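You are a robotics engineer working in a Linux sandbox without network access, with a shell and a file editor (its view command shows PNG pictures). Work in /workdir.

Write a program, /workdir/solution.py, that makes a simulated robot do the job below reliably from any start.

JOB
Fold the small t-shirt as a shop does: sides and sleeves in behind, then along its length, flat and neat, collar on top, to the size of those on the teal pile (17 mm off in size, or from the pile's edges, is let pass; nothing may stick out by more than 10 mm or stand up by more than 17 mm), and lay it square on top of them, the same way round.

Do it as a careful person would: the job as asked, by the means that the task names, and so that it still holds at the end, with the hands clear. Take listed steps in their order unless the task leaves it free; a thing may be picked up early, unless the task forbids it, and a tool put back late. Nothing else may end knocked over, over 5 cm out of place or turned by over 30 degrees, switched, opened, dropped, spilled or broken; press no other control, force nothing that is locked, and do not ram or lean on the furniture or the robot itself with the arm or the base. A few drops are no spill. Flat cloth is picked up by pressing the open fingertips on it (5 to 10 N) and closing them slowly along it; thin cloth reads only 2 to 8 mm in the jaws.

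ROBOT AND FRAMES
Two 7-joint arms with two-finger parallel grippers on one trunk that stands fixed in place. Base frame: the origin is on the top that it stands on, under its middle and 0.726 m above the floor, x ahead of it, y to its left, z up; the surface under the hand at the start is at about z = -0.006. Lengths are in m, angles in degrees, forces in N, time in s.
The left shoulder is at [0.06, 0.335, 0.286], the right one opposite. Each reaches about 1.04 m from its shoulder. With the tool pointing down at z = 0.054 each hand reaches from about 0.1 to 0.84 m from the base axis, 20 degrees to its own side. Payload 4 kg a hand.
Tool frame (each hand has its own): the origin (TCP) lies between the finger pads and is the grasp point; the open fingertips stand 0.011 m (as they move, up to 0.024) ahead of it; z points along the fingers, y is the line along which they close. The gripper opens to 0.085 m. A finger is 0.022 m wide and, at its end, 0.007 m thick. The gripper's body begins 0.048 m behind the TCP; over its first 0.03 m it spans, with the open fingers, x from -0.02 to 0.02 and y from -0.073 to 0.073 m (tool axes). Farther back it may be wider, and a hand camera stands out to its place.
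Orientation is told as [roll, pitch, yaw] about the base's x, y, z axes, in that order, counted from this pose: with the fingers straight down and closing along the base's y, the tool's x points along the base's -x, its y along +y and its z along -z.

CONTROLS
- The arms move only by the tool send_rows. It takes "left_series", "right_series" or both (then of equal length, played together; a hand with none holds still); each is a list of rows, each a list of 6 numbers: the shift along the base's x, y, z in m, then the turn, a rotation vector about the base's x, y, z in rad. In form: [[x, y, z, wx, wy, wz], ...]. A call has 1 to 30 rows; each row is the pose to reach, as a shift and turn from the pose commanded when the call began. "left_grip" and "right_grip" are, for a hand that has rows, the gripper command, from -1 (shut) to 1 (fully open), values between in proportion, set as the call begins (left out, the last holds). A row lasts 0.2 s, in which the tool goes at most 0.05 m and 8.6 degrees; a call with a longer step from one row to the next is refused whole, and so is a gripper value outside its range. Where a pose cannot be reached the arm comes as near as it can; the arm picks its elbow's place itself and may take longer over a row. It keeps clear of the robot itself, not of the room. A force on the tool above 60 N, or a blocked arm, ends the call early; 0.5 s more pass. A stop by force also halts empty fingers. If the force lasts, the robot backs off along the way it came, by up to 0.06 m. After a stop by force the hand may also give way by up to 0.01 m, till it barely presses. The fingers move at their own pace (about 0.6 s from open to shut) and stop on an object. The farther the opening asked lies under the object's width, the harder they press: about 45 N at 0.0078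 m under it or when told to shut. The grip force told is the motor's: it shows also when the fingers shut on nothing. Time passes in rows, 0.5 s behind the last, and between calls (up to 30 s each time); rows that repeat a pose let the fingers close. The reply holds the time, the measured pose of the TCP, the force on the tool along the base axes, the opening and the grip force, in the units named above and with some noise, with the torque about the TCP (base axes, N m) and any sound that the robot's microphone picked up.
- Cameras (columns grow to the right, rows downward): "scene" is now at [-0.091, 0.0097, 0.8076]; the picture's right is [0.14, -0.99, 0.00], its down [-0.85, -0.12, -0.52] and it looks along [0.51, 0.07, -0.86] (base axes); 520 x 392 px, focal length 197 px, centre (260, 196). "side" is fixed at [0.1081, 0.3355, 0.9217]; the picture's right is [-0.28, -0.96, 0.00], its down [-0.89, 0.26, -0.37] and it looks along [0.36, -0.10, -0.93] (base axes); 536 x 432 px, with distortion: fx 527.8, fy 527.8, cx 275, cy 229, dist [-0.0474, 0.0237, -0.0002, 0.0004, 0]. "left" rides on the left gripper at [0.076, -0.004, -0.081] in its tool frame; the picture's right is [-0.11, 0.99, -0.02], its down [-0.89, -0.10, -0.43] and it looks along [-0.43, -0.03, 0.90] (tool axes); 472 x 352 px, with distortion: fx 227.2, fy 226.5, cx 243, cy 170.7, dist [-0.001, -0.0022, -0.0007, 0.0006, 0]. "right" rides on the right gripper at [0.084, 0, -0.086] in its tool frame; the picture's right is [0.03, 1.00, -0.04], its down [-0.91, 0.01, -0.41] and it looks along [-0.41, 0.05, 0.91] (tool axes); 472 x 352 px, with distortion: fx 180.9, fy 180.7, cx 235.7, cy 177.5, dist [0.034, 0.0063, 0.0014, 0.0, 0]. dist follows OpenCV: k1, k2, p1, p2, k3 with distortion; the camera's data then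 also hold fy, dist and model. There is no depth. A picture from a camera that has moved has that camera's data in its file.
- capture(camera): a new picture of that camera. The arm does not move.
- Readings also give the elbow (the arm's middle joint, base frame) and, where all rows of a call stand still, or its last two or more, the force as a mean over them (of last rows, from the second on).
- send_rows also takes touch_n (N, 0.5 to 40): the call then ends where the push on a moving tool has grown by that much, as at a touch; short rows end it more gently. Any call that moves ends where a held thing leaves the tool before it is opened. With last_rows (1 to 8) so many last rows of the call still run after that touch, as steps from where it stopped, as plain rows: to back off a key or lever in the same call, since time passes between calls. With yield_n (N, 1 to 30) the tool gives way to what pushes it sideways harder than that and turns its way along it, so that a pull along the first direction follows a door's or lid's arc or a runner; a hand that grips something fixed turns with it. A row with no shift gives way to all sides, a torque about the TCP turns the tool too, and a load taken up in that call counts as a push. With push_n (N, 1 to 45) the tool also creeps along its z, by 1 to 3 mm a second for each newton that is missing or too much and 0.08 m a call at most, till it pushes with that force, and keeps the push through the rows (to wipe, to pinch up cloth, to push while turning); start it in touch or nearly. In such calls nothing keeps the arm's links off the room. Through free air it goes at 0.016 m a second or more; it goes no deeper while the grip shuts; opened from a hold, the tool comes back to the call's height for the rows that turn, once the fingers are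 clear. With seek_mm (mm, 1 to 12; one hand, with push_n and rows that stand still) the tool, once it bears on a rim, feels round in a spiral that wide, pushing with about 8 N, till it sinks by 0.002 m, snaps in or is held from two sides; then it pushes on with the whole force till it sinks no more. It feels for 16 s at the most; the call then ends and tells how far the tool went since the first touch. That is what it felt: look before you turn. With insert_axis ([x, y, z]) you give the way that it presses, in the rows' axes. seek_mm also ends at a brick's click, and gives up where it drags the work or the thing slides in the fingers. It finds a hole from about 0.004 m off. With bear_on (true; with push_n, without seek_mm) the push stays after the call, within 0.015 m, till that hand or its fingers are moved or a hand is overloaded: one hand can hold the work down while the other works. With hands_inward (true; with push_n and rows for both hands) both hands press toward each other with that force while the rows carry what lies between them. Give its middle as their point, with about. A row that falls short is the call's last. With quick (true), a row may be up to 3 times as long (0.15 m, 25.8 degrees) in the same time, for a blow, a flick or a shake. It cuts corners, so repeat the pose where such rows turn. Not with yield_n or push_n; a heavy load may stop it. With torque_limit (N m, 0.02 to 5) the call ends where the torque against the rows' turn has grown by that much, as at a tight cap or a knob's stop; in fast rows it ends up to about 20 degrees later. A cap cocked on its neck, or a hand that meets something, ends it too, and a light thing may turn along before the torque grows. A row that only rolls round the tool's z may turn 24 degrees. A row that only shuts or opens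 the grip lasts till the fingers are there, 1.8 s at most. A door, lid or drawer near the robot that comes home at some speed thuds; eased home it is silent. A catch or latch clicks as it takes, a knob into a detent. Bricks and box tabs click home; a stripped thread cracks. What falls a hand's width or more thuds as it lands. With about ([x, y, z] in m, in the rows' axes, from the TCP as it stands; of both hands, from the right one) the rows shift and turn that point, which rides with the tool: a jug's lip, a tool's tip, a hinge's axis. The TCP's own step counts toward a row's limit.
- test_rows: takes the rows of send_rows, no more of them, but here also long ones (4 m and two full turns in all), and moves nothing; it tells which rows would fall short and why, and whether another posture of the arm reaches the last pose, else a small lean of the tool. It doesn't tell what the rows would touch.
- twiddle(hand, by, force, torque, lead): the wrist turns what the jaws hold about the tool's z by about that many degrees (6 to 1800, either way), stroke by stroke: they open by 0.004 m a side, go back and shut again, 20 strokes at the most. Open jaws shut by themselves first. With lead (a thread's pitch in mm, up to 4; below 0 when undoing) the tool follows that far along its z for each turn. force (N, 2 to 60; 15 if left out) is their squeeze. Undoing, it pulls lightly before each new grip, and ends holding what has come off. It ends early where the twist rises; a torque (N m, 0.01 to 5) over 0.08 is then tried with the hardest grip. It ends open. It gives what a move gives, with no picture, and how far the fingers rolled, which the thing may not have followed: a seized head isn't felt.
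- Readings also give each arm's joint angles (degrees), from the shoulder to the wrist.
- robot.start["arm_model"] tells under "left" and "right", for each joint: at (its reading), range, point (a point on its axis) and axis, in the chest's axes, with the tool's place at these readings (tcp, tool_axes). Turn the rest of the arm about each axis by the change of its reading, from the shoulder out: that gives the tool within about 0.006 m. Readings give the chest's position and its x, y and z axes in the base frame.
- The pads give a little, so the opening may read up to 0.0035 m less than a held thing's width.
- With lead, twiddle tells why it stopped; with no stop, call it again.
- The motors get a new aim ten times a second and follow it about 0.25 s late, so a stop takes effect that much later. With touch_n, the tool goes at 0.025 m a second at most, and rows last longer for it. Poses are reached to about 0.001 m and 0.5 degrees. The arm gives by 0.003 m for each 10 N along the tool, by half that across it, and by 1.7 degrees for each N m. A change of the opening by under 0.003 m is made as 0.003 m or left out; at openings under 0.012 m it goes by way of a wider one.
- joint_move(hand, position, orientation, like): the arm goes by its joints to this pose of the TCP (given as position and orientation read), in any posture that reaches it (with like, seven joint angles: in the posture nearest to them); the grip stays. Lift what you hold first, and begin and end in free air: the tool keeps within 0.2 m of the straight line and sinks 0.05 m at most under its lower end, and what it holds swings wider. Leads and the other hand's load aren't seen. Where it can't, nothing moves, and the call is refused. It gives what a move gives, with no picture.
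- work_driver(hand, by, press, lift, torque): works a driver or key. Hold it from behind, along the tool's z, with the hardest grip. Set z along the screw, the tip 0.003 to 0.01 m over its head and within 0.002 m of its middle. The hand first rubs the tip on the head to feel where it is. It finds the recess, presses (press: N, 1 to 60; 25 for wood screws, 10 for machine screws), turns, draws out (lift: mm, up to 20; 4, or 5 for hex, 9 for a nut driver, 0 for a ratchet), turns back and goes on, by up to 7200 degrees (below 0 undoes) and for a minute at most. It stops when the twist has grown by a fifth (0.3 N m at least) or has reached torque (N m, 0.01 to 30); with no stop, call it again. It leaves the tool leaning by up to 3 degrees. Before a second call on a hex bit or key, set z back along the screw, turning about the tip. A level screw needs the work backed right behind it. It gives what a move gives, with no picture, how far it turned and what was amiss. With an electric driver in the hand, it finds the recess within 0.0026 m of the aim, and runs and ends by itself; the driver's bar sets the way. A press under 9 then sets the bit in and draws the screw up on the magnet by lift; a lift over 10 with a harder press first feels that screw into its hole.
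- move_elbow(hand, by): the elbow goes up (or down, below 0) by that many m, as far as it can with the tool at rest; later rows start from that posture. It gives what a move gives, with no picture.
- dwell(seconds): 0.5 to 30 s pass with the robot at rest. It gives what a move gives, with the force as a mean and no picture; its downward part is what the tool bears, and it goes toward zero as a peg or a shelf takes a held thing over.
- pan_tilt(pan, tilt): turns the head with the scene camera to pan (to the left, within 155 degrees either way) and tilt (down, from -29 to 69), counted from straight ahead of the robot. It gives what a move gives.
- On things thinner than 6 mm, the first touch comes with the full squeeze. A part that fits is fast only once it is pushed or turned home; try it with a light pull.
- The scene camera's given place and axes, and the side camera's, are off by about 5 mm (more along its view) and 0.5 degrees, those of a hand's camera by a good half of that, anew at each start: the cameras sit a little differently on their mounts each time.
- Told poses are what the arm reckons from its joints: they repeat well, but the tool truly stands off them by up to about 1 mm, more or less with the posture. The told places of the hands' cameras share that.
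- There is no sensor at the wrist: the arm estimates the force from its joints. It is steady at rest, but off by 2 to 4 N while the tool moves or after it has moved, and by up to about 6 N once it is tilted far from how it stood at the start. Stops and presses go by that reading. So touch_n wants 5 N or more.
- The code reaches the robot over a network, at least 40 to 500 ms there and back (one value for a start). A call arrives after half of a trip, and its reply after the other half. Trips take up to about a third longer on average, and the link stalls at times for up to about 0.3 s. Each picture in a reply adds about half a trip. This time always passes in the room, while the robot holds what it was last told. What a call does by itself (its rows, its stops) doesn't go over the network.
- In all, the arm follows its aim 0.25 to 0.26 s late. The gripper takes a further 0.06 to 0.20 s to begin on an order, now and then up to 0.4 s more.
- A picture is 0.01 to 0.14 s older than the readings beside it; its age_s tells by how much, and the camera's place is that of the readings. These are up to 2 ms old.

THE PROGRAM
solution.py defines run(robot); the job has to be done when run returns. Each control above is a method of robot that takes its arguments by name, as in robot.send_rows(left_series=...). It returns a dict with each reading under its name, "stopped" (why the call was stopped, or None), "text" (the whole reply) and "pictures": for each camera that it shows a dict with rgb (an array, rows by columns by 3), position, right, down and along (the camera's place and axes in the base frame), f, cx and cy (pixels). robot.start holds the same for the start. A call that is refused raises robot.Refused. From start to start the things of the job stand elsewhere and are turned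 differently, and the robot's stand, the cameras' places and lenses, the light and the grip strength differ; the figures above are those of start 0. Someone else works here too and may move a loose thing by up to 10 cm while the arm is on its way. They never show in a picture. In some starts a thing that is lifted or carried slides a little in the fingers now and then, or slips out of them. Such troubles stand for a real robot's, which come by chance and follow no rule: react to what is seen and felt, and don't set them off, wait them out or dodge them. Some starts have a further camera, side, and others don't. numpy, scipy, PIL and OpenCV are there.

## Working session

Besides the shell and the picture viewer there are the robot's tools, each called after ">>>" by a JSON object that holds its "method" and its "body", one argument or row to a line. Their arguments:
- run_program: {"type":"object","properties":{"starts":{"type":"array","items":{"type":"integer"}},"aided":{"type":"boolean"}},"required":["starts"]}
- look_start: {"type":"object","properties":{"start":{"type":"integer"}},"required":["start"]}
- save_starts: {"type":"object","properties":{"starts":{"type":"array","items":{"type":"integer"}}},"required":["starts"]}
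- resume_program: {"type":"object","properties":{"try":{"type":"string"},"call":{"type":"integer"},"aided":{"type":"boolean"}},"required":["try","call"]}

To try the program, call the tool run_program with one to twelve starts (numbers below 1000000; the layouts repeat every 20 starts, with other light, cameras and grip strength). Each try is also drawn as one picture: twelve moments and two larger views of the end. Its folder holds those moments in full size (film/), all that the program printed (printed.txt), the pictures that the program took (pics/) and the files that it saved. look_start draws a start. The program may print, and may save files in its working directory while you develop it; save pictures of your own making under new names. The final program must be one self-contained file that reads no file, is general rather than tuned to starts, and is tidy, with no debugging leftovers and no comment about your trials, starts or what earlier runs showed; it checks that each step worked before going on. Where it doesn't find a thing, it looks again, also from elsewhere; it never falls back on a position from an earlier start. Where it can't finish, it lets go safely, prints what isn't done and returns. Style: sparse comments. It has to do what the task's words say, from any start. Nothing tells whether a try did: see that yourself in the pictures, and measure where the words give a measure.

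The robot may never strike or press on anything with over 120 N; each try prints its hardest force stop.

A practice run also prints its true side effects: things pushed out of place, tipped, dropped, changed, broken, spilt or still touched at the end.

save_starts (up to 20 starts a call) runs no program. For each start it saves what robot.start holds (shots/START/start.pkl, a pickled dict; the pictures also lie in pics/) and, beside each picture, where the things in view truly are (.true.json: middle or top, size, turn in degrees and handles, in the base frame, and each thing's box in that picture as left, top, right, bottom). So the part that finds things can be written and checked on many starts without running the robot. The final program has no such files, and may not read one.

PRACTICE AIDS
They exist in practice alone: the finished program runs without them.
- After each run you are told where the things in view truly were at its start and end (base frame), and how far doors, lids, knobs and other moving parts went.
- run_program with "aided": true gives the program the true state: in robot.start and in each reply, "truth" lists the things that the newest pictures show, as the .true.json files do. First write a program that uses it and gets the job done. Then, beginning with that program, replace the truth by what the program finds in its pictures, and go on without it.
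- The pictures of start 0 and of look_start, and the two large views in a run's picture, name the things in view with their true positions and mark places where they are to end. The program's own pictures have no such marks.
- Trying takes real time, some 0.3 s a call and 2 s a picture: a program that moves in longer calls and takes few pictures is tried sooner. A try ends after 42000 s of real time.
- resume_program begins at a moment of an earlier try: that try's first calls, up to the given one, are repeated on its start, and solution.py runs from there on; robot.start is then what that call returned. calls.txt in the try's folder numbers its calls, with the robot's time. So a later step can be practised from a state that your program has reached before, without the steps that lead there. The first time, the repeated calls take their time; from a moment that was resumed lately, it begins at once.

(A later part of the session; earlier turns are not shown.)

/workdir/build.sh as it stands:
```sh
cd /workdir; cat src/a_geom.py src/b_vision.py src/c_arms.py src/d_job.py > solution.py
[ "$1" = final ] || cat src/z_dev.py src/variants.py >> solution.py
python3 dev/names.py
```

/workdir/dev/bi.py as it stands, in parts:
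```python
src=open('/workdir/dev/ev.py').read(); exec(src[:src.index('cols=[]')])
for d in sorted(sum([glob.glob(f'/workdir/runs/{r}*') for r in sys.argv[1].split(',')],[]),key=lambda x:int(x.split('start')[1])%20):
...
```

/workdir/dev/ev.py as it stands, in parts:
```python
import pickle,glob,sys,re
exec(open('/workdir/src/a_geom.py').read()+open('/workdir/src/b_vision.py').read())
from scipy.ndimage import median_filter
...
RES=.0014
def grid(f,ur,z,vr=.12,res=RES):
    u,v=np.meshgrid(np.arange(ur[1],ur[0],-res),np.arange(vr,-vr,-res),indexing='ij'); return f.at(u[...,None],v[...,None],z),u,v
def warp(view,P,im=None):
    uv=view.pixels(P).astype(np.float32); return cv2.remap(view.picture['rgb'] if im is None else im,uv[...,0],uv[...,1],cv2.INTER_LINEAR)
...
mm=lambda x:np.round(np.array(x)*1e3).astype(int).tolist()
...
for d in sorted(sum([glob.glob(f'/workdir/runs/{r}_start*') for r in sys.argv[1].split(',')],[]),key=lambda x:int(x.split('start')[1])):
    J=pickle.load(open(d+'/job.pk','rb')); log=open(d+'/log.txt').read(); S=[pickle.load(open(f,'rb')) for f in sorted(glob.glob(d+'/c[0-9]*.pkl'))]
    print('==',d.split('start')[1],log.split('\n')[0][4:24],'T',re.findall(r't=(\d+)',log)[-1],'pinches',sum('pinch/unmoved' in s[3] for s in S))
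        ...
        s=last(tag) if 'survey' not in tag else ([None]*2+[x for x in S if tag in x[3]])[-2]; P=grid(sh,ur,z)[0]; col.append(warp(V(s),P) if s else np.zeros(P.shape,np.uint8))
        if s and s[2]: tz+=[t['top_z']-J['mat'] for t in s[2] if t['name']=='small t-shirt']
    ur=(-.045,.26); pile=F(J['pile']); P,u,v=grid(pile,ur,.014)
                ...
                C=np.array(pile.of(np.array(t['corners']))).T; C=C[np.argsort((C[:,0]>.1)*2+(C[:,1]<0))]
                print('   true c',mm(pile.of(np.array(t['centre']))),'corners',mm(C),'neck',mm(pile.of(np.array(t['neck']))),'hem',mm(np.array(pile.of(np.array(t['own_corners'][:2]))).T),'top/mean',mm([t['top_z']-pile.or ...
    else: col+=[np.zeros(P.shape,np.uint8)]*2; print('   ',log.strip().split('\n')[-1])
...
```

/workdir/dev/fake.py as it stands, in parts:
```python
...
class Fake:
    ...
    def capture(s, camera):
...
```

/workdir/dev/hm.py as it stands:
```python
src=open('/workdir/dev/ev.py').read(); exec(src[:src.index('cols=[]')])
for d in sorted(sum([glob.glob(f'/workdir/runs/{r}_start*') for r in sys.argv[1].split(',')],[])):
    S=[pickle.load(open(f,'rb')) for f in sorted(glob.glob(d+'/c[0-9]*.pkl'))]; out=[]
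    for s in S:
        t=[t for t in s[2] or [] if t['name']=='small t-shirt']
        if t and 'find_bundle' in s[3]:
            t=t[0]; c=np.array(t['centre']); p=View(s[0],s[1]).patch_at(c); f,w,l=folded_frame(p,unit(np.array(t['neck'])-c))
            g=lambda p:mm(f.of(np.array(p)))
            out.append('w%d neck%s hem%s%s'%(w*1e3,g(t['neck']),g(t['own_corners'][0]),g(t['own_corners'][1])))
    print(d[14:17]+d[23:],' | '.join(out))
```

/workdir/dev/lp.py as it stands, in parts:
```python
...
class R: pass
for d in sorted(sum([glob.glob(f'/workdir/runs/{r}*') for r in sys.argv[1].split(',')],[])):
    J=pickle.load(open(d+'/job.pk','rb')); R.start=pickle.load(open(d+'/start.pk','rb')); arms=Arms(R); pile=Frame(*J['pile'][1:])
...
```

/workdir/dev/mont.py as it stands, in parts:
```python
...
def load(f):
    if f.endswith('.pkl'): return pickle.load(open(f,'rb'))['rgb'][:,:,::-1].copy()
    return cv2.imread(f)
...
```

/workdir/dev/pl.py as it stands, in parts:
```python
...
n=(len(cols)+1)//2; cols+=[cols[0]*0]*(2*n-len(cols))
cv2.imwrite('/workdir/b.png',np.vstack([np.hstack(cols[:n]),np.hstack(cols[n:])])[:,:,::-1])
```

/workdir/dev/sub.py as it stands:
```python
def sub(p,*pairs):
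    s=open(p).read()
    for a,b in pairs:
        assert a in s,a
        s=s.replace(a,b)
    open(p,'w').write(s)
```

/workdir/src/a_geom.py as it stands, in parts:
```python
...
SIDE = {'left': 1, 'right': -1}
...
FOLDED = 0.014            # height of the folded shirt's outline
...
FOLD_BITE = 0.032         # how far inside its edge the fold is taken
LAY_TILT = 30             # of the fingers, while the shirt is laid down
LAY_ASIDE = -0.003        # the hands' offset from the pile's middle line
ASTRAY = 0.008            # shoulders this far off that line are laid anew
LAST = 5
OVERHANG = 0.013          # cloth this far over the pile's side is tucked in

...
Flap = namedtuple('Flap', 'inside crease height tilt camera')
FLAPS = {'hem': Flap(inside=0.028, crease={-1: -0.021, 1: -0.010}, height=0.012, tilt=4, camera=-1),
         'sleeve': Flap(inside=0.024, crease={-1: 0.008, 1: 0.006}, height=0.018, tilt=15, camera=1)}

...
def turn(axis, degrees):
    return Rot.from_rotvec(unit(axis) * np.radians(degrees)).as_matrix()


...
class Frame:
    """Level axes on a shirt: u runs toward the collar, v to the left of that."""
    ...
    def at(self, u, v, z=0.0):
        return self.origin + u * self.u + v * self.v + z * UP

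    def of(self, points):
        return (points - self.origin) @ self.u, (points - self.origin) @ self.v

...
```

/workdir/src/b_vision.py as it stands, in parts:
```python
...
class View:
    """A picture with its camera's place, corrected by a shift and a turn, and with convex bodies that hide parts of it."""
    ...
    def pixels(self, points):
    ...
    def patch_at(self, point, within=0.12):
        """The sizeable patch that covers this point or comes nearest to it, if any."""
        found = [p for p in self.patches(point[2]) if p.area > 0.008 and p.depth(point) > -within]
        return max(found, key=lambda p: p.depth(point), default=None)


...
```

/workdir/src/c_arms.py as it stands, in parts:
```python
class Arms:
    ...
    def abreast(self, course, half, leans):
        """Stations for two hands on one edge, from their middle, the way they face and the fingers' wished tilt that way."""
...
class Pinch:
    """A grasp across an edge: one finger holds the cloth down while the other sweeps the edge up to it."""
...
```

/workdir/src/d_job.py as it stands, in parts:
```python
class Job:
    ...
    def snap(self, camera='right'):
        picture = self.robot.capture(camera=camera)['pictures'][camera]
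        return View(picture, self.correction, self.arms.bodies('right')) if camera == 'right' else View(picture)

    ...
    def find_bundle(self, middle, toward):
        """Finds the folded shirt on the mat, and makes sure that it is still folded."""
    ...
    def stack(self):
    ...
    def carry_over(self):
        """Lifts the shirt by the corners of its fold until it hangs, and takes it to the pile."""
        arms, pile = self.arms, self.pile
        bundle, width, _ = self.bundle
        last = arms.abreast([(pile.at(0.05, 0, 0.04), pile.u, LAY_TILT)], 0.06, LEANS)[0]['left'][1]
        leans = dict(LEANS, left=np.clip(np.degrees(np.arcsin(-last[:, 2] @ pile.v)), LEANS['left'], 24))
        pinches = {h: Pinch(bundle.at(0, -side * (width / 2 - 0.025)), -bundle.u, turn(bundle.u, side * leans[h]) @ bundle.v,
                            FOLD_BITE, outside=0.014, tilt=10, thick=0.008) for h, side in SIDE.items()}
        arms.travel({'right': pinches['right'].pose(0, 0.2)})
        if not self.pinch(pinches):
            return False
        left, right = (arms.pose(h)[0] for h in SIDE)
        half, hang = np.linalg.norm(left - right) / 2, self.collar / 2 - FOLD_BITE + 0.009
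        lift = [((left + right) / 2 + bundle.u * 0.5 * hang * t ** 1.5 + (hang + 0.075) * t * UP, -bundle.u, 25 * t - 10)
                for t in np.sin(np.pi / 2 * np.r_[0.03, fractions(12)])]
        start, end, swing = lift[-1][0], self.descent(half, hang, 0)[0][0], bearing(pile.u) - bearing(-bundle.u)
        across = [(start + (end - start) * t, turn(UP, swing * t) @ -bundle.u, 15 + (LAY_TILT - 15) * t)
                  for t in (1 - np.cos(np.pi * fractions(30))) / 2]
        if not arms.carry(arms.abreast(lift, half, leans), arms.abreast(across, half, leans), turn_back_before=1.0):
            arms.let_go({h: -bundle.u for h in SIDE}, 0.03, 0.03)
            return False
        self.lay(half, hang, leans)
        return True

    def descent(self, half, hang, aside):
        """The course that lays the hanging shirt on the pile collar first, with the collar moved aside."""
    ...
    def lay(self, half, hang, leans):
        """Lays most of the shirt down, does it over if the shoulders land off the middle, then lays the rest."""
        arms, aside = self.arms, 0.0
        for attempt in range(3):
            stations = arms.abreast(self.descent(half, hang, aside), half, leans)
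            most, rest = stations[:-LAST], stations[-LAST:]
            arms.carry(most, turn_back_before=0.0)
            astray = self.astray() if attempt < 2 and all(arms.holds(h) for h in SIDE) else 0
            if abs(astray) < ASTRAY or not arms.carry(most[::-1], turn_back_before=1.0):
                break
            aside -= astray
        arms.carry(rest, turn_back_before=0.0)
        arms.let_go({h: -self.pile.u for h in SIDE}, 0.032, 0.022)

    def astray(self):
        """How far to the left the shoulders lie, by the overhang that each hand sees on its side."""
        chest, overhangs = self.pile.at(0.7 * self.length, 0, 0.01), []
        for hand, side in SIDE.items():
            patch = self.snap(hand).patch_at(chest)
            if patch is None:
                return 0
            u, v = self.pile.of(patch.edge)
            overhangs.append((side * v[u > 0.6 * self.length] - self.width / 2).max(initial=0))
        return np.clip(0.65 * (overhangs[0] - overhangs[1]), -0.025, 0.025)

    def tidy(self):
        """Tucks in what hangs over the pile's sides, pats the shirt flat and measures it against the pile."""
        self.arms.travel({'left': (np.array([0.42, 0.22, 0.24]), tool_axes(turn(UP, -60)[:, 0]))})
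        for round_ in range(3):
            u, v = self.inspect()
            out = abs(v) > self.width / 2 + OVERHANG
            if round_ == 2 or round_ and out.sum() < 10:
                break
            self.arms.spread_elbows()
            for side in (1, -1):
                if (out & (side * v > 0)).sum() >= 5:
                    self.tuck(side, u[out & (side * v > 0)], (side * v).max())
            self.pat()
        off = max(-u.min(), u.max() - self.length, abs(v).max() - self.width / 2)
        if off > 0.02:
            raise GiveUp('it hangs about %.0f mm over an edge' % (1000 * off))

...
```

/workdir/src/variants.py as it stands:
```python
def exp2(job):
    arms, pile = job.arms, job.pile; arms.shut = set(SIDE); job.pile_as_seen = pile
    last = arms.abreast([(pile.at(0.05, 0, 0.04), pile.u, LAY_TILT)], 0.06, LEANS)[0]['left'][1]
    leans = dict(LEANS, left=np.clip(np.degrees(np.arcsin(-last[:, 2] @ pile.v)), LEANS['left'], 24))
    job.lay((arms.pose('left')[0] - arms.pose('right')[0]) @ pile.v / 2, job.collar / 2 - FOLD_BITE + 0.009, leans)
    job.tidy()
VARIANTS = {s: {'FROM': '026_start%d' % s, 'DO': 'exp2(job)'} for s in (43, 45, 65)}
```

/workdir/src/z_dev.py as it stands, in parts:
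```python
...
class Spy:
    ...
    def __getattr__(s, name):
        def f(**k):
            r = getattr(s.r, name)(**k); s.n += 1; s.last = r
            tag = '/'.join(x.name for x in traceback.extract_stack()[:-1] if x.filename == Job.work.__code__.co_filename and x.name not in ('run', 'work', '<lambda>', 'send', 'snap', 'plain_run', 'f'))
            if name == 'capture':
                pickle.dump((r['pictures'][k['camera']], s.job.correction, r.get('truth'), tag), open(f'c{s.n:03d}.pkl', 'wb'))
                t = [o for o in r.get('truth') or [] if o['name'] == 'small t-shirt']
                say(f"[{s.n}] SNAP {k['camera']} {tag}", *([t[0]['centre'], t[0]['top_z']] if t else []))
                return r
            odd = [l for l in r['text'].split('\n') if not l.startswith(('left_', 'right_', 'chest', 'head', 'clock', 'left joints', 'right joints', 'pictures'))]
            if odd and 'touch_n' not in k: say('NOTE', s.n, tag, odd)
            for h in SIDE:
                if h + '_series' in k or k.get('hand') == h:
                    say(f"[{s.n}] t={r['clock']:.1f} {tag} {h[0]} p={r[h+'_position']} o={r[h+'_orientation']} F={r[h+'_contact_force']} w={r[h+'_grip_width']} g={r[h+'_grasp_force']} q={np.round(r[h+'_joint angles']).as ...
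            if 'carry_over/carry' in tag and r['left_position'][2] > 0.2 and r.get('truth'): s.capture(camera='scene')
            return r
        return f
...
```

```bash
cd /workdir && cat > dev/as.py <<'E'
src=open('/workdir/dev/ev.py').read(); exec(src[:src.index('cols=[]')])
rows=[]
for d in sorted(sum([glob.glob(f'/workdir/runs/{r}*') for r in sys.argv[1].split(',')],[])):
    J=pickle.load(open(d+'/job.pk','rb')); pile=Frame(*J['pile'][1:]); S=[pickle.load(open(f,'rb')) for f in sorted(glob.glob(d+'/c[0-9]*.pkl'))]; out=[]; row=[]
    def tr(s):
        t=[t for t in s[2] if t['name']=='small t-shirt'][0]; return mm(pile.of(np.array(t['neck'])))
    for k,s in enumerate([s for s in S if 'astray' in s[3]]):
        side=1-2*(k%2); V=View(s[0],s[1]*(k%2)); p=V.patch_at(pile.at(.7*J['length'],0,.01)); u,v=pile.of(p.edge); m=u>.6*J['length']; i=np.argmax(np.where(m,side*v,-1))
        out.append('%d@%d'%tuple(mm([side*v[i]-J['width']/2,u[i]]))+(' neck%s |'%tr(s) if k%2 else ''))
        im=s[0]['rgb'].copy(); box=np.array([pile.at(a,b*J['width']/2,-.005) for a,b in((0,1),(.205,1),(.205,-1),(0,-1))])
        cv2.polylines(im,[V.pixels(box).astype(np.int32)],True,(255,0,0),1); cv2.circle(im,tuple(V.pixels(p.edge[i]).astype(int).tolist()),5,(255,255,0),2); row.append(cv2.resize(im,None,fx=.7,fy=.7,interpolation=cv2.INTER_AREA))
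    for s in [s for s in S if 'inspect' in s[3]]:
        u,v=pile.of(View(s[0],s[1]).patch_at(pile.at(.1,0,.014)).edge); out.append('I%s%s'%(mm([v.max()-J['width']/2,-v.min()-J['width']/2]),tr(s)))
    fin=warp(View(s[0],s[1]),grid(pile,(-.045,.26),.014,.13)[0]); fin[::4,[int(.04/RES),int(.22/RES)]]=(255,0,0)
    print(d[14:],*out); rows.append(np.hstack((row+[row[0]*0]*4)[:4]+[cv2.resize(fin,(210,row[0].shape[0]))]))
cv2.imwrite('/workdir/b.png',np.vstack(rows)[:,:,::-1])
E
python3 dev/as.py 027,028
```

```text
027_start43 2@170 24@159 neck[236, -22] | 11@225 24@162 neck[237, -8] | I[11, 11][213, -5] I[12, 11][215, -3]
028_start65 36@181 22@165 neck[231, 22] | 28@181 22@165 neck[230, 8] | I[24, 3][204, 15] I[20, 2][206, 15] I[21, 1][207, 15]
```

View /workdir/b.png

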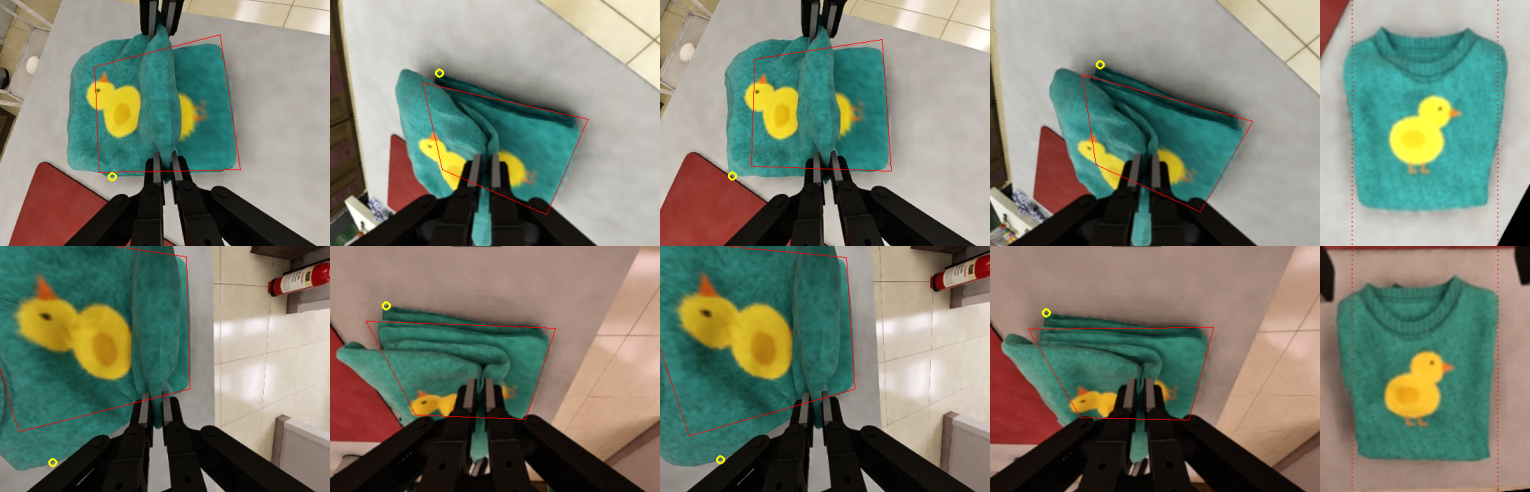

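```bash
cd /workdir && for t in .85 .92 1.0; do sed "s/m=u>.6\*J/m=u>$t*J/" dev/as.py > /tmp/as2.py; python3 /tmp/as2.py 027,028; done; grep -n "astray\|lay/" runs/028_start65/log.txt | cut -c1-170 | head -8
```

```text
027_start43 -2@186 21@210 neck[236, -22] | 11@225 8@215 neck[237, -8] | I[11, 11][213, -5] I[12, 11][215, -3]
028_start65 36@189 -3@184 neck[231, 22] | 28@184 1@214 neck[230, 8] | I[24, 3][204, 15] I[20, 2][206, 15] I[21, 1][207, 15]
027_start43 -6@202 21@210 neck[236, -22] | 11@225 8@215 neck[237, -8] | I[11, 11][213, -5] I[12, 11][215, -3]
028_start65 34@203 -16@216 neck[231, 22] | 26@200 1@214 neck[230, 8] | I[24, 3][204, 15] I[20, 2][206, 15] I[21, 1][207, 15]
027_start43 -8@219 18@219 neck[236, -22] | 11@225 8@219 neck[237, -8] | I[11, 11][213, -5] I[12, 11][215, -3]
028_start65 15@215 -17@217 neck[231, 22] | 16@217 0@217 neck[230, 8] | I[24, 3][204, 15] I[20, 2][206, 15] I[21, 1][207, 15]
2:[1] t=185.4 exp2/lay/carry/trace l p=[0.3246, -0.4461, 0.115] o=[23.0, 10.1, 179.9] F=[-0.5, 0.2, -2.2] w=0.0076 g=21.2 q=[63, 69, -34, 36, 40, 57, -84] 
3:[1] t=185.4 exp2/lay/carry/trace r p=[0.4591, -0.4706, 0.1169] o=[-3.3, -12.1, 176.4] F=[-0.8, 1.1, -0.5] w=0.0061 g=24.7 q=[-36, 40, -27, 93, 17, 64, 0] 
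4:[2] SNAP left exp2/lay/astray [0.385, -0.418, 0.059] 0.117
5:[3] SNAP right exp2/lay/astray [0.385, -0.418, 0.059] 0.117
6:[4] t=191.0 exp2/lay/carry/trace l p=[0.3347, -0.2956, 0.2984] o=[4.8, 14.0, 176.6] F=[-2.0, 1.1, -1.7] w=0.0076 g=21.1 q=[62, 52, -34, 34, 38, 90, -76] 
7:[4] t=191.0 exp2/lay/carry/trace r p=[0.4712, -0.316, 0.298] o=[-12.9, -11.7, 178.3] F=[-0.6, 1.6, -0.9] w=0.0061 g=23.5 q=[-30, 28, -36, 80, 2, 87, -8] 
8:[5] t=197.0 exp2/lay/carry/trace l p=[0.3265, -0.4426, 0.1136] o=[22.2, 11.4, 177.6] F=[1.0, 0.7, 0.1] w=0.0072 g=20.9 q=[63, 68, -34, 37, 40, 57, -81] 
9:[5] t=197.0 exp2/lay/carry/trace r p=[0.4607, -0.4744, 0.1163] o=[-4.1, -11.8, 173.6] F=[-2.0, 1.1, 0.5] w=0.0061 g=23.8 q=[-37, 40, -26, 93, 16, 64, -1] 
```

```bash
cd /workdir && python3 - <<'E'
exec(open('dev/sub.py').read())
sub('src/a_geom.py',("LAST = 5\n",""),("{-1: -0.021, 1: -0.010}","{-1: -0.020, 1: -0.010}"),("{-1: 0.008, 1: 0.006}","{-1: 0.005, 1: 0.003}"),("ASTRAY = 0.008","ASTRAY = 0.006"),("LAY_ASIDE = -0.003","LAY_ASIDE = -0.004"))
s=open('src/d_job.py').read()
a=s.index('    def astray(self):'); b=s.index('    def tidy(self):')
s=s[:a]+'''    def astray(self):
        """How far to the left the shoulders lie. One that does not show is judged from the other."""
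        overhang = {}
        for hand, side in SIDE.items():
            patch = self.snap(hand).patch_at(self.pile.at(0.7 * self.length, 0, 0.01))
            if patch is None:
                return 0
            u, v = self.pile.of(patch.edge)
            overhang[side] = (side * v[u > 0.92 * self.length]).max(initial=0) - self.width / 2
        side = max(overhang, key=overhang.get)
        return side * np.clip(min((overhang[side] - overhang[-side]) / 2, overhang[side] - 0.004), 0, 0.025)

'''+s[b:]
open('src/d_job.py','w').write(s)
sub('src/d_job.py',("stations[:-LAST], stations[-LAST:]","stations[:-5], stations[-5:]"))
sub('dev/as.py',("m=u>.6*J","m=u>.92*J"))
sub('dev/ev.py',("print('   true c',","print('   true size',mm(t.get('size',[0])),'c',"))
sub('src/z_dev.py',("            if 'carry_over/carry' in tag and r['left_position'][2] > 0.2 and r.get('truth'): s.capture(camera='scene')\n",""))
E
echo 'VARIANTS = {}' > src/variants.py; sh build.sh && sh dev/all.sh 21 25 35 36 30 | cut -c1-150; python3 - <<'E'
import pickle,glob
s=pickle.load(open(sorted(glob.glob('/workdir/runs/026_start30/c[0-9]*.pkl'))[-1],'rb'))
for t in s[2]:
    if 'shirt' in t['name']: print({k:v for k,v in t.items() if k not in('box','own_corners')})
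E
```

```text
undefined set() unused {'sys', '__getattr__'}
21 232 5 [-1, 0] [-8, 0] 24 []
25 243 5 [-1, 0] [-1, -8] 26 ["87 stack/carry_over/carry ['fore-upper -17']", "88 stack/carry_over/lay/carry ['fore-upper -17']"]
30 225 5 [-1, 0] [-6, 4] 24 ["22 fold_sides/turn_in/pinch ['fore-upper 7']", "30 fold_sides/turn_in/let_go/stroke ['fore-upper 1']"]
35 234 5 [-2, 0] [-4, -8] 24 []
36 224 5 [-1, 0] [-3, 6] 24 []
{'name': 'small t-shirt', 'centre': [0.474, -0.54, 0.045], 'corners': [[0.43, -0.425, 0.045], [0.353, -0.566, 0.046], [0.516, -0.675, 0.039], [0.61, -0.5, 0.04]], 'top_z': 0.063, 'lies_open': 0.28, 'neck': [0.574, -0.594, 0.039]}
{'name': 'folded t-shirt', 'centre': [0.475, -0.546, 0.023], 'corners': [[0.403, -0.433, 0.021], [0.341, -0.559, 0.024], [0.513, -0.67, 0.033], [0.597, -0.504, 0.031]], 'top_z': 0.036}
{'name': 'folded t-shirt', 'centre': [0.479, -0.555, 0.006], 'corners': [[0.413, -0.439, 0.004], [0.345, -0.561, 0.007], [0.51, -0.679, 0.013], [0.601, -0.518, 0.014]], 'top_z': 0.016}
```

>>> {"method": "run_program", "body": {
  "starts": [85,63,60,75,50,76,81,57],
  "aided": true
}}

```text
start 85: the program ran to its end; ended at 262 s after 113 calls; force stops 0; side effects: none; picture: runs/029_start85/film.png
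truly, at the start (base frame, m): small t-shirt middle [0.424, 0.062, 0.004], its own corners (two of the hem, then the upper outer ends) [[0.203, -0.119, 0.003], [0.183, 0.214, 0.004], [0.523, 0.321, 0.004], [0.554, -0.183, 0.004]], the middle of its top edge [0.626, 0.074, 0.003], 100% lying open; easter banner middle [0.461, 0.403, 0.07], turned -87.0 degrees; dark red mat middle [0.42, 0.036, -0.001], turned -94.0 degrees; banner block middle [0.46, 0.431, 0.009], turned -87.0 degrees; folded t-shirt middle [0.391, -0.432, 0.027]; folded t-shirt middle [0.397, -0.427, 0.007]; plaster lamb middle [0.292, 0.433, 0.037], turned 169.0 degrees
truly, at the end (base frame, m): small t-shirt middle [0.387, -0.448, 0.041], its own corners (two of the hem, then the upper outer ends) [[0.327, -0.354, 0.039], [0.425, -0.355, 0.044], [0.338, -0.399, 0.04], [0.449, -0.411, 0.048]], the middle of its top edge [0.4, -0.331, 0.039], 28% lying open; folded t-shirt middle [0.39, -0.436, 0.023]; folded t-shirt middle [0.397, -0.428, 0.006]; easter banner middle [0.461, 0.403, 0.07], turned -87.0 degrees; dark red mat middle [0.42, 0.036, -0.001], turned -94.0 degrees; banner block middle [0.46, 0.431, 0.009], turned -87.0 degrees; plaster lamb middle [0.292, 0.433, 0.037], turned 169.0 degrees; checked napkin middle [0.615, 0.5, 0.009], its own corners [[0.526, 0.623, -0.002], [0.517, 0.407, -0.002], [0.699, 0.366, -0.002], [0.704, 0.601, -0.002]], 48% lying open

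start 63: the program ran to its end; ended at 218 s after 104 calls; force stops 0; side effects: none; picture: runs/029_start63/film.png
truly, at the start (base frame, m): small t-shirt middle [0.478, -0.011, -0.002], its own corners (two of the hem, then the upper outer ends) [[0.267, -0.204, -0.003], [0.228, 0.126, -0.002], [0.561, 0.253, -0.001], [0.621, -0.248, -0.001]], the middle of its top edge [0.678, 0.013, -0.007], 100% lying open; easter banner middle [0.479, 0.365, 0.065], turned -94.0 degrees; folded t-shirt middle [0.478, -0.464, 0.021]; folded t-shirt middle [0.486, -0.466, 0.001]; plaster lamb middle [0.316, 0.375, 0.032], turned -180.0 degrees; dark red mat middle [0.394, 0.004, -0.006], turned -87.0 degrees; banner block middle [0.481, 0.392, 0.004], turned -94.0 degrees
truly, at the end (base frame, m): small t-shirt middle [0.474, -0.466, 0.04], its own corners (two of the hem, then the upper outer ends) [[0.535, -0.403, 0.038], [0.573, -0.452, 0.034], [0.494, -0.397, 0.043], [0.543, -0.479, 0.044]], the middle of its top edge [0.566, -0.41, 0.034], 26% lying open; folded t-shirt middle [0.477, -0.464, 0.019]; folded t-shirt middle [0.486, -0.466, 0.001]; easter banner middle [0.479, 0.365, 0.065], turned -94.0 degrees; plaster lamb middle [0.316, 0.375, 0.032], turned -180.0 degrees; banner block middle [0.481, 0.392, 0.004], turned -94.0 degrees; dark red mat middle [0.394, 0.004, -0.006], turned -87.0 degrees; checked napkin middle [0.626, 0.483, 0.003], its own corners [[0.526, 0.597, -0.008], [0.537, 0.382, -0.008], [0.721, 0.357, -0.008], [0.706, 0.592, -0.008]], 48% lying open; square basket middle [0.376, 0.578, 0.007], turned -91.0 degrees

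start 60: the program ran to its end; ended at 221 s after 102 calls; force stops 0; side effects: none; picture: runs/029_start60/film.png
truly, at the start (base frame, m): small t-shirt middle [0.431, 0.106, 0.0], its own corners (two of the hem, then the upper outer ends) [[0.255, -0.119, 0.0], [0.162, 0.201, 0.0], [0.47, 0.38, 0.001], [0.611, -0.104, 0.001]], the middle of its top edge [0.625, 0.163, 0.0], 100% lying open; easter banner middle [0.387, 0.481, 0.067], turned -72.0 degrees; dark red mat middle [0.438, 0.126, -0.004], turned -85.0 degrees; banner block middle [0.379, 0.507, 0.006], turned -72.0 degrees; checked napkin middle [0.544, 0.618, 0.005], its own corners [[0.436, 0.724, -0.005], [0.464, 0.51, -0.005], [0.65, 0.5, -0.005], [0.615, 0.733, -0.005]], 48% lying open; plaster lamb middle [0.25, 0.495, 0.034], turned -160.0 degrees; folded t-shirt middle [0.398, -0.35, 0.024]; folded t-shirt middle [0.405, -0.354, 0.004]
truly, at the end (base frame, m): small t-shirt middle [0.388, -0.352, 0.042], its own corners (two of the hem, then the upper outer ends) [[0.484, -0.296, 0.037], [0.484, -0.337, 0.045], [0.4, -0.282, 0.04], [0.44, -0.398, 0.049]], the middle of its top edge [0.494, -0.321, 0.038], 25% lying open; folded t-shirt middle [0.394, -0.35, 0.02]; folded t-shirt middle [0.405, -0.354, 0.003]; dark red mat middle [0.438, 0.126, -0.004], turned -85.0 degrees; easter banner middle [0.387, 0.481, 0.067], turned -72.0 degrees; banner block middle [0.379, 0.507, 0.006], turned -72.0 degrees; plaster lamb middle [0.25, 0.495, 0.034], turned -160.0 degrees

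start 75: the program ran to its end; ended at 218 s after 101 calls; force stops 0; side effects: none; picture: runs/029_start75/film.png
truly, at the start (base frame, m): small t-shirt middle [0.428, 0.056, 0.005], its own corners (two of the hem, then the upper outer ends) [[0.225, -0.145, 0.004], [0.173, 0.184, 0.005], [0.501, 0.323, 0.005], [0.581, -0.175, 0.006]], the middle of its top edge [0.628, 0.088, 0.004], 100% lying open; easter banner middle [0.408, 0.414, 0.072], turned -111.0 degrees; banner block middle [0.418, 0.44, 0.011], turned -111.0 degrees; plaster lamb middle [0.263, 0.427, 0.039], turned -157.0 degrees; dark red mat middle [0.436, 0.06, 0.001], turned -86.0 degrees; checked napkin middle [0.571, 0.538, 0.01], its own corners [[0.47, 0.651, -0.001], [0.483, 0.436, -0.001], [0.668, 0.412, -0.001], [0.65, 0.647, -0.001]], 48% lying open; folded t-shirt middle [0.507, -0.399, 0.028]; folded t-shirt middle [0.515, -0.397, 0.008]; square basket middle [0.329, 0.617, 0.014], turned -87.0 degrees
truly, at the end (base frame, m): small t-shirt middle [0.5, -0.408, 0.045], its own corners (two of the hem, then the upper outer ends) [[0.515, -0.309, 0.043], [0.578, -0.328, 0.043], [0.471, -0.341, 0.044], [0.569, -0.397, 0.049]], the middle of its top edge [0.548, -0.309, 0.041], 26% lying open; folded t-shirt middle [0.506, -0.401, 0.025]; folded t-shirt middle [0.515, -0.397, 0.008]; easter banner middle [0.408, 0.414, 0.072], turned -111.0 degrees; dark red mat middle [0.436, 0.06, 0.001], turned -86.0 degrees; banner block middle [0.418, 0.44, 0.011], turned -111.0 degrees; plaster lamb middle [0.263, 0.427, 0.039], turned -157.0 degrees; checked napkin middle [0.571, 0.538, 0.01], its own corners [[0.47, 0.651, -0.001], [0.483, 0.436, -0.001], [0.668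, 0.412, -0.001], [0.65, 0.647, -0.001]], 48% lying open

start 50: the program ran to its end; ended at 222 s after 103 calls; force stops 0; side effects: none; picture: runs/029_start50/film.png
truly, at the start (base frame, m): small t-shirt middle [0.472, -0.092, 0.003], its own corners (two of the hem, then the upper outer ends) [[0.288, -0.31, 0.002], [0.206, 0.012, 0.003], [0.52, 0.181, 0.003], [0.645, -0.308, 0.003]], the middle of its top edge [0.668, -0.042, 0.002], 100% lying open; easter banner middle [0.424, 0.296, 0.07], turned -83.0 degrees; folded t-shirt middle [0.476, -0.547, 0.026]; dark red mat middle [0.405, -0.069, -0.001], turned -85.0 degrees; banner block middle [0.42, 0.323, 0.009], turned -83.0 degrees; plaster lamb middle [0.306, 0.314, 0.037], turned -173.0 degrees; folded t-shirt middle [0.479, -0.555, 0.006]
truly, at the end (base frame, m): small t-shirt middle [0.476, -0.547, 0.043], its own corners (two of the hem, then the upper outer ends) [[0.553, -0.576, 0.042], [0.54, -0.628, 0.039], [0.54, -0.521, 0.047], [0.498, -0.62, 0.047]], the middle of its top edge [0.575, -0.596, 0.039], 26% lying open; easter banner middle [0.424, 0.296, 0.07], turned -83.0 degrees; folded t-shirt middle [0.475, -0.546, 0.023]; folded t-shirt middle [0.479, -0.555, 0.005]; banner block middle [0.42, 0.323, 0.009], turned -83.0 degrees; plaster lamb middle [0.306, 0.314, 0.037], turned -173.0 degrees; checked napkin middle [0.595, 0.432, 0.008], its own corners [[0.486, 0.538, -0.003], [0.515, 0.324, -0.003], [0.7, 0.314, -0.003], [0.666, 0.547, -0.003]], 48% lying open; dark red mat middle [0.405, -0.069, -0.001], turned -85.0 degrees; square basket middle [0.35, 0.512, 0.012], turned -80.0 degrees

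start 76: the program ran to its end; ended at 241 s after 107 calls; force stops 0; side effects: none; picture: runs/029_start76/film.png
truly, at the start (base frame, m): small t-shirt middle [0.47, -0.027, -0.002], its own corners (two of the hem, then the upper outer ends) [[0.265, -0.226, -0.003], [0.216, 0.103, -0.002], [0.545, 0.24, -0.002], [0.621, -0.259, -0.002]], the middle of its top edge [0.67, 0.003, -0.003], 100% lying open; easter banner middle [0.432, 0.375, 0.065], turned -88.0 degrees; banner block middle [0.431, 0.402, 0.004], turned -88.0 degrees; plaster lamb middle [0.31, 0.392, 0.032], turned -163.0 degrees; dark red mat middle [0.419, 0.007, -0.006], turned -86.0 degrees; folded t-shirt middle [0.498, -0.445, 0.021]; checked napkin middle [0.604, 0.492, 0.003], its own corners [[0.503, 0.605, -0.008], [0.517, 0.389, -0.008], [0.701, 0.367, -0.008], [0.683, 0.601, -0.008]], 48% lying open; folded t-shirt middle [0.496, -0.453, 0.001]; square basket middle [0.362, 0.571, 0.007], turned -87.0 degrees
truly, at the end (base frame, m): small t-shirt middle [0.494, -0.44, 0.039], its own corners (two of the hem, then the upper outer ends) [[0.579, -0.526, 0.037], [0.49, -0.556, 0.035], [0.555, -0.457, 0.037], [0.476, -0.5, 0.05]], the middle of its top edge [0.54, -0.537, 0.039], 27% lying open; folded t-shirt middle [0.498, -0.443, 0.018]; folded t-shirt middle [0.496, -0.453, 0.0]; easter banner middle [0.432, 0.375, 0.065], turned -88.0 degrees; banner block middle [0.431, 0.402, 0.004], turned -88.0 degrees; plaster lamb middle [0.31, 0.392, 0.032], turned -163.0 degrees; dark red mat middle [0.419, 0.007, -0.006], turned -86.0 degrees; checked napkin middle [0.604, 0.492, 0.003], its own corners [[0.503, 0.605, -0.008], [0.517, 0.389, -0.008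], [0.701, 0.367, -0.008], [0.683, 0.601, -0.008]], 48% lying open; square basket middle [0.362, 0.571, 0.007], turned -87.0 degrees

start 81: the program ran to its end; ended at 223 s after 103 calls; force stops 0; side effects: none; picture: runs/029_start81/film.png
truly, at the start (base frame, m): small t-shirt middle [0.395, 0.033, 0.002], its own corners (two of the hem, then the upper outer ends) [[0.163, -0.134, 0.001], [0.163, 0.199, 0.002], [0.51, 0.285, 0.002], [0.509, -0.22, 0.002]], the middle of its top edge [0.598, 0.033, 0.001], 100% lying open; easter banner middle [0.454, 0.382, 0.068], turned -84.0 degrees; banner block middle [0.452, 0.41, 0.007], turned -84.0 degrees; checked napkin middle [0.607, 0.498, 0.007], its own corners [[0.521, 0.622, -0.004], [0.509, 0.407, -0.004], [0.69, 0.363, -0.004], [0.699, 0.598, -0.004]], 48% lying open; dark red mat middle [0.37, 0.028, -0.003], turned -95.0 degrees; plaster lamb middle [0.278, 0.435, 0.035], turned 151.0 degrees; folded t-shirt middle [0.28, -0.418, 0.025]; folded t-shirt middle [0.286, -0.424, 0.005]; square basket middle [0.381, 0.613, 0.01], turned -94.0 degrees
truly, at the end (base frame, m): small t-shirt middle [0.271, -0.417, 0.041], its own corners (two of the hem, then the upper outer ends) [[0.376, -0.388, 0.038], [0.363, -0.448, 0.043], [0.318, -0.363, 0.041], [0.313, -0.469, 0.043]], the middle of its top edge [0.381, -0.418, 0.037], 26% lying open; folded t-shirt middle [0.277, -0.417, 0.021]; folded t-shirt middle [0.285, -0.424, 0.004]; easter banner middle [0.454, 0.382, 0.068], turned -84.0 degrees; banner block middle [0.452, 0.41, 0.007], turned -84.0 degrees; dark red mat middle [0.37, 0.028, -0.003], turned -95.0 degrees; plaster lamb middle [0.278, 0.435, 0.035], turned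 151.0 degrees; checked napkin middle [0.607, 0.498, 0.007], its own corners [[0.521, 0.622, -0.004], [0.509, 0.407, -0.004], [0.69, 0.363, -0.004], [0.699, 0.598, -0.004]], 48% lying open

start 57: the program ran to its end; ended at 231 s after 104 calls; force stops 0; side effects: none; picture: runs/029_start57/film.png
truly, at the start (base frame, m): small t-shirt middle [0.411, -0.019, 0.004], its own corners (two of the hem, then the upper outer ends) [[0.166, -0.165, 0.003], [0.194, 0.167, 0.004], [0.547, 0.223, 0.005], [0.504, -0.28, 0.005]], the middle of its top edge [0.613, -0.036, 0.003], 100% lying open; easter banner middle [0.447, 0.35, 0.071], turned -97.0 degrees; banner block middle [0.45, 0.377, 0.01], turned -97.0 degrees; plaster lamb middle [0.33, 0.39, 0.038], turned -176.0 degrees; checked napkin middle [0.645, 0.441, 0.009], its own corners [[0.565, 0.57, -0.002], [0.542, 0.355, -0.002], [0.72, 0.301, -0.002], [0.742, 0.536, -0.002]], 48% lying open; dark red mat middle [0.378, -0.007, 0.0], turned -97.0 degrees; square basket middle [0.404, 0.565, 0.013], turned -95.0 degrees; folded t-shirt middle [0.386, -0.479, 0.027]
truly, at the end (base frame, m): small t-shirt middle [0.383, -0.477, 0.044], its own corners (two of the hem, then the upper outer ends) [[0.486, -0.539, 0.042], [0.399, -0.581, 0.039], [0.454, -0.485, 0.046], [0.351, -0.547, 0.054]], the middle of its top edge [0.441, -0.571, 0.04], 27% lying open; folded t-shirt middle [0.385, -0.478, 0.024]; folded t-shirt middle [0.384, -0.487, 0.006]; easter banner middle [0.447, 0.35, 0.071], turned -97.0 degrees; banner block middle [0.45, 0.377, 0.01], turned -97.0 degrees; plaster lamb middle [0.33, 0.39, 0.038], turned -176.0 degrees; dark red mat middle [0.378, -0.007, 0.0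], turned -97.0 degrees; checked napkin middle [0.645, 0.441, 0.009], its own corners [[0.565, 0.57, -0.002], [0.542, 0.355, -0.002], [0.72, 0.301, -0.002], [0.742, 0.536, -0.002]], 48% lying open; square basket middle [0.404, 0.565, 0.013], turned -95.0 degrees
```

```bash
cd /workdir && sed -i "s/print('   true size',mm(t.get('size',\[0\])),'c',/print('   true c',/" dev/ev.py; python3 dev/ev.py 029; python3 dev/as.py 029;  python3 dev/sv.py 029 | sed 's/ .*|/ |/' | cut -c1-38; python3 dev/hm.py 029 | cut -d'|' -f2
```

```text
== 50 {} T 221 pinches 5
   pile [179, 218, 26] bundle [165, 209] tops [24, 35] over f/c/l/r [-3, 13, -1, 8] duck [95, 3] H50/98 [26, 39]
   true c [107, -1] corners [[9, 78], [7, -73], [216, 87], [208, -91]] neck [217, -2] hem [[188, 7], [199, -46]] top/mean [37, 16] pile c [[105, 0]]
== 57 {} T 230 pinches 5
   pile [180, 217, 26] bundle [169, 215] tops [27, 41] over f/c/l/r [2, 11, 2, 8] duck [89, -4] H50/98 [26, 34]
   true c [104, -3] corners [[11, 77], [7, -84], [208, 89], [210, -92]] neck [215, -2] hem [[211, 54], [202, -43]] top/mean [33, 16] pile c [[106, -2]]
== 60 {} T 220 pinches 5
   pile [179, 219, 28] bundle [167, 216] tops [26, 37] over f/c/l/r [4, 3, 2, -3] duck [86, 4] H50/98 [27, 38]
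   true c [98, 1] corners [[10, 80], [5, -79], [198, 93], [204, -77]] neck [209, 4] hem [[205, 31], [195, -9]] top/mean [35, 15] pile c [[105, 1]]
== 63 {} T 217 pinches 5
   pile [178, 217, 32] bundle [164, 211] tops [30, 37] over f/c/l/r [3, 7, 4, 6] duck [90, 6] H50/98 [26, 35]
   true c [103, 1] corners [[12, 82], [6, -72], [208, 90], [205, -88]] neck [211, 3] hem [[188, 25], [196, -37]] top/mean [31, 13] pile c [[107, 1]]
== 75 {} T 218 pinches 5
   pile [178, 217, 29] bundle [167, 213] tops [25, 34] over f/c/l/r [7, 3, 7, 3] duck [83, 8] H50/98 [25, 30]
   true c [98, 2] corners [[0, 77], [3, -79], [197, 98], [200, -84]] neck [208, 7] hem [[192, 36], [205, -29]] top/mean [29, 13] pile c [[107, 0]]
== 76 {} T 240 pinches 5
   pile [178, 216, 29] bundle [171, 224] tops [28, 34] over f/c/l/r [6, 10, 2, 10] duck [79, -2] H50/98 [27, 34]
   true c [100, -3] corners [[7, 82], [-4, -81], [212, 78], [192, -98]] neck [207, -8] hem [[216, 32], [200, -61]] top/mean [35, 14] pile c [[105, -1]]
== 81 {} T 222 pinches 5
   pile [179, 219, 28] bundle [172, 229] tops [28, 36] over f/c/l/r [8, 6, 6, 2] duck [86, 6] H50/98 [28, 33]
   true c [100, 0] corners [[2, 71], [4, -81], [199, 98], [206, -83]] neck [210, 7] hem [[202, 37], [194, -24]] top/mean [30, 14] pile c [[106, 1]]
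== 85 {} T 261 pinches 5
   pile [180, 219, 27] bundle [175, 219] tops [24, 42] over f/c/l/r [15, 4, 13, 5] duck [86, -1] H50/98 [25, 31]
   true c [95, 3] corners [[2, 78], [-1, -80], [202, 90], [204, -92]] neck [212, -1] hem [[184, 70], [191, -28]] top/mean [29, 12] pile c [[107, 1]]
029_start50 14@213 6@200 neck[229, -4] | I[3, 11][217, -3] I[3, 9][217, -2]
029_start57 4@225 3@219 neck[240, -4] | I[3, 12][213, -2] I[3, 10][215, -2]
029_start60 10@220 -9@211 neck[235, 2] | I[8, -4][206, 3] I[8, -4][209, 4]
029_start63 -4@207 5@203 neck[231, -5] | I[6, 6][210, 3] I[8, 5][211, 3]
029_start75 -1@209 0@215 neck[231, -6] | I[12, 3][207, 6] I[12, 3][208, 7]
029_start76 21@218 -5@217 neck[233, 6] | 17@239 10@201 neck[235, -9] | I[4, 14][208, -9] I[3, 12][207, -8]
029_start81 7@221 -3@217 neck[231, 5] | I[11, 3][210, 4] I[13, 1][210, 7]
029_start85 5@202 9@204 neck[234, -6] | I[23, 4][209, -1] I[19, 5][213, -2] I[18, 4][212, -1]
02950 | R [69, 80, 87] L [79, 81, 85] 
02957 | R [70, 76, 82] L [78, 86, 91] 
02960 | R [72, 79, 86] L [73, 86, 89] 
02963 | R [73, 82, 89] L [72, 83, 86] 
02975 | R [72, 80, 87] L [75, 83, 85] 
02976 | R [78, 83, 89] L [74, 82, 86] 
02981 | R [72, 77, 83] L [76, 86, 91] 
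02985 | R [74, 81, 88] L [79, 87, 91] 
 w163 neck[199, -6] hem[193, 8][203, 2]
 w167 neck[198, -6] hem[204, -15][206, -1]
 w165 neck[197, -5] hem[207, 3][194, 26]
 w162 neck[197, -4] hem[195, -3][185, 37]
 w165 neck[192, -4] hem[205, 1][201, 9]
 w169 neck[195, -5] hem[204, -6][204, -1]
 w169 neck[195, -8] hem[200, 9][199, 27]
 w174 neck[196, -8] hem[201, -3][204, 14]
```

View /workdir/a.png

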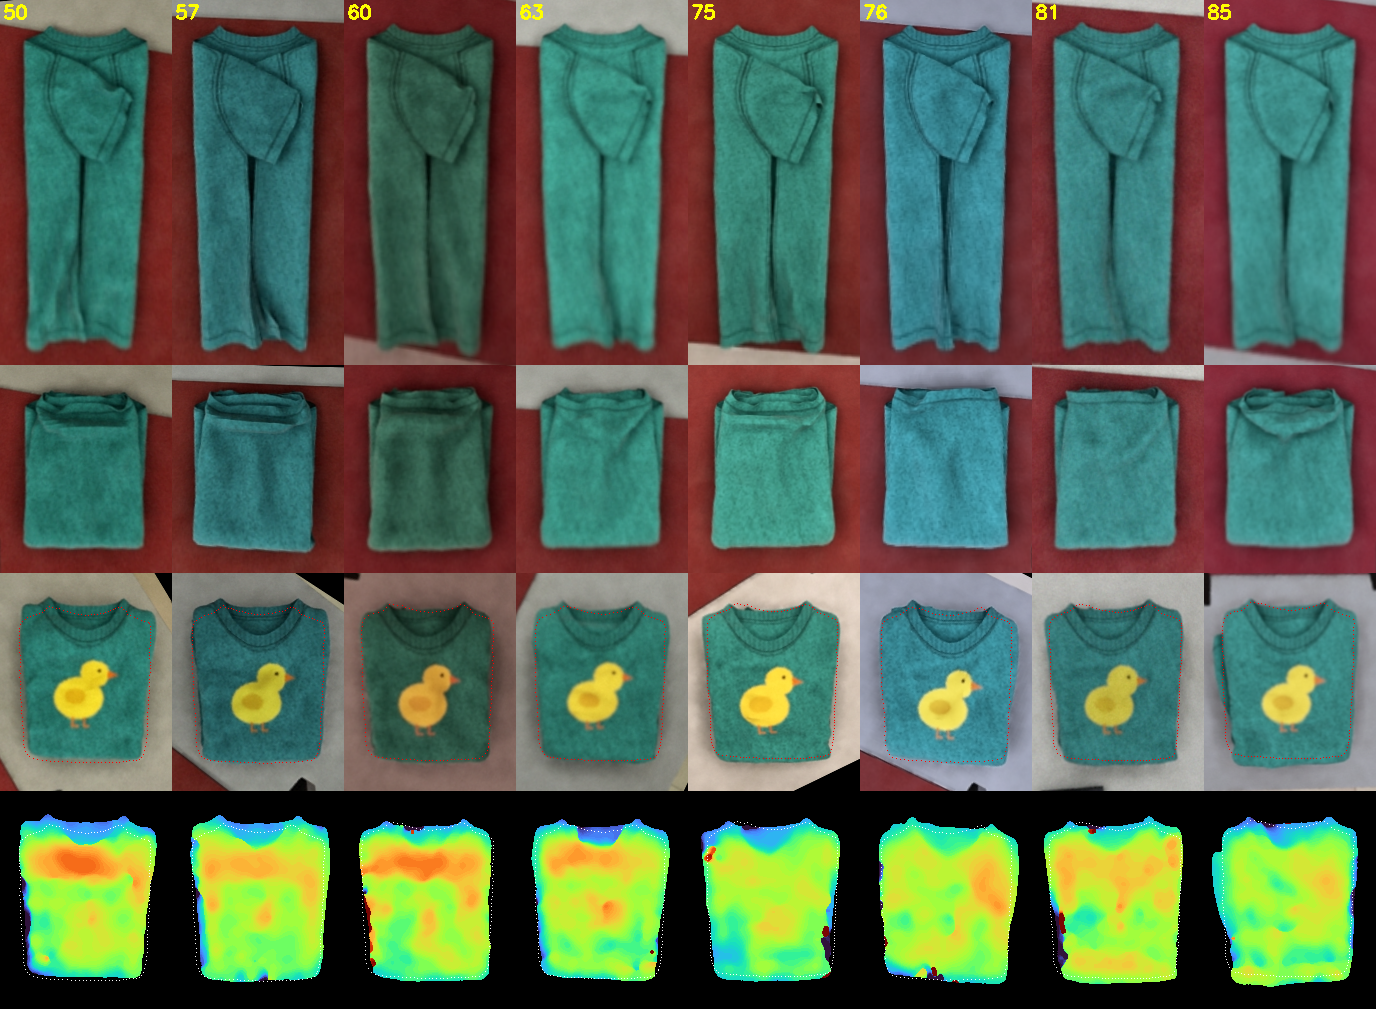

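```bash
cd /workdir && python3 - <<'E'
exec(open('dev/sub.py').read())
sub('src/a_geom.py',("\nFLAT =","SQUEEZE = 3               # they lean this much further once they hold the fold, which keeps the sides in\n\nFLAT ="))
sub('src/d_job.py',("""        pinches = {h: Pinch(bundle.at(0, -side * (width / 2 - 0.025)), -bundle.u, turn(bundle.u, side * leans[h]) @ bundle.v,
""","""        hang = self.collar / 2 - FOLD_BITE + 0.009
        stations = arms.abreast(self.descent(0.06, hang, 0)[::5], 0.06, leans)
        least = {h: min(np.degrees(np.arcsin(-side * station[h][1][:, 2] @ pile.v)) for station in stations) for h, side in SIDE.items()}
        pinches = {h: Pinch(bundle.at(0, -side * (width / 2 - 0.025)), -bundle.u, turn(bundle.u, side * np.clip(least[h] - SQUEEZE, 9, 24)) @ bundle.v,
"""),("half, hang = np.linalg.norm(left - right) / 2, self.collar / 2 - FOLD_BITE + 0.009","half = np.linalg.norm(left - right) / 2"))
E
for s in 85 57 76; do grep -E "turn_about/find_bundle" runs/029_start$s/log.txt | grep SNAP | tail -1| cut -c1-50; done
cat > src/variants.py <<'E'
def exp3(job):
    job.find_bundle(job.bundle[0].at(0.1, 0, FOLDED), job.bundle[0].u); job.stack(); job.tidy()
VARIANTS = {s: {'FROM': '029_start%d' % s, 'DO': 'exp3(job)'} for s in (85, 57, 76)}
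E
sh build.sh
```

```text
[71] SNAP right turn_about/find_bundle/look [0.46,
[71] SNAP right turn_about/find_bundle/look [0.454
[70] SNAP right turn_about/find_bundle/look [0.459
undefined set() unused {'exp3', '__getattr__', 'sys'}
```

>>> {"method": "resume_program", "body": {
  "try": "029_start85",
  "call": 71,
  "aided": true
}}

```text
start 85: the program ran to its end; ended at 243 s after 38 calls; force stops 0; side effects: none; picture: runs/030_start85/film.png
truly, at the start (base frame, m): small t-shirt middle [0.424, 0.062, 0.004], its own corners (two of the hem, then the upper outer ends) [[0.203, -0.119, 0.003], [0.183, 0.214, 0.004], [0.523, 0.321, 0.004], [0.554, -0.183, 0.004]], the middle of its top edge [0.626, 0.074, 0.003], 100% lying open; easter banner middle [0.461, 0.403, 0.07], turned -87.0 degrees; dark red mat middle [0.42, 0.036, -0.001], turned -94.0 degrees; banner block middle [0.46, 0.431, 0.009], turned -87.0 degrees; folded t-shirt middle [0.391, -0.432, 0.027]; folded t-shirt middle [0.397, -0.427, 0.007]; plaster lamb middle [0.292, 0.433, 0.037], turned 169.0 degrees
truly, at the end (base frame, m): small t-shirt middle [0.388, -0.443, 0.043], its own corners (two of the hem, then the upper outer ends) [[0.353, -0.332, 0.041], [0.425, -0.341, 0.044], [0.343, -0.389, 0.043], [0.448, -0.402, 0.051]], the middle of its top edge [0.392, -0.333, 0.044], 26% lying open; folded t-shirt middle [0.389, -0.436, 0.023]; folded t-shirt middle [0.397, -0.428, 0.006]; easter banner middle [0.461, 0.403, 0.07], turned -87.0 degrees; dark red mat middle [0.42, 0.036, -0.001], turned -94.0 degrees; banner block middle [0.46, 0.431, 0.009], turned -87.0 degrees; plaster lamb middle [0.292, 0.433, 0.037], turned 169.0 degrees; checked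 napkin middle [0.615, 0.5, 0.009], its own corners [[0.526, 0.623, -0.002], [0.517, 0.407, -0.002], [0.699, 0.366, -0.002], [0.704, 0.601, -0.002]], 48% lying open
```

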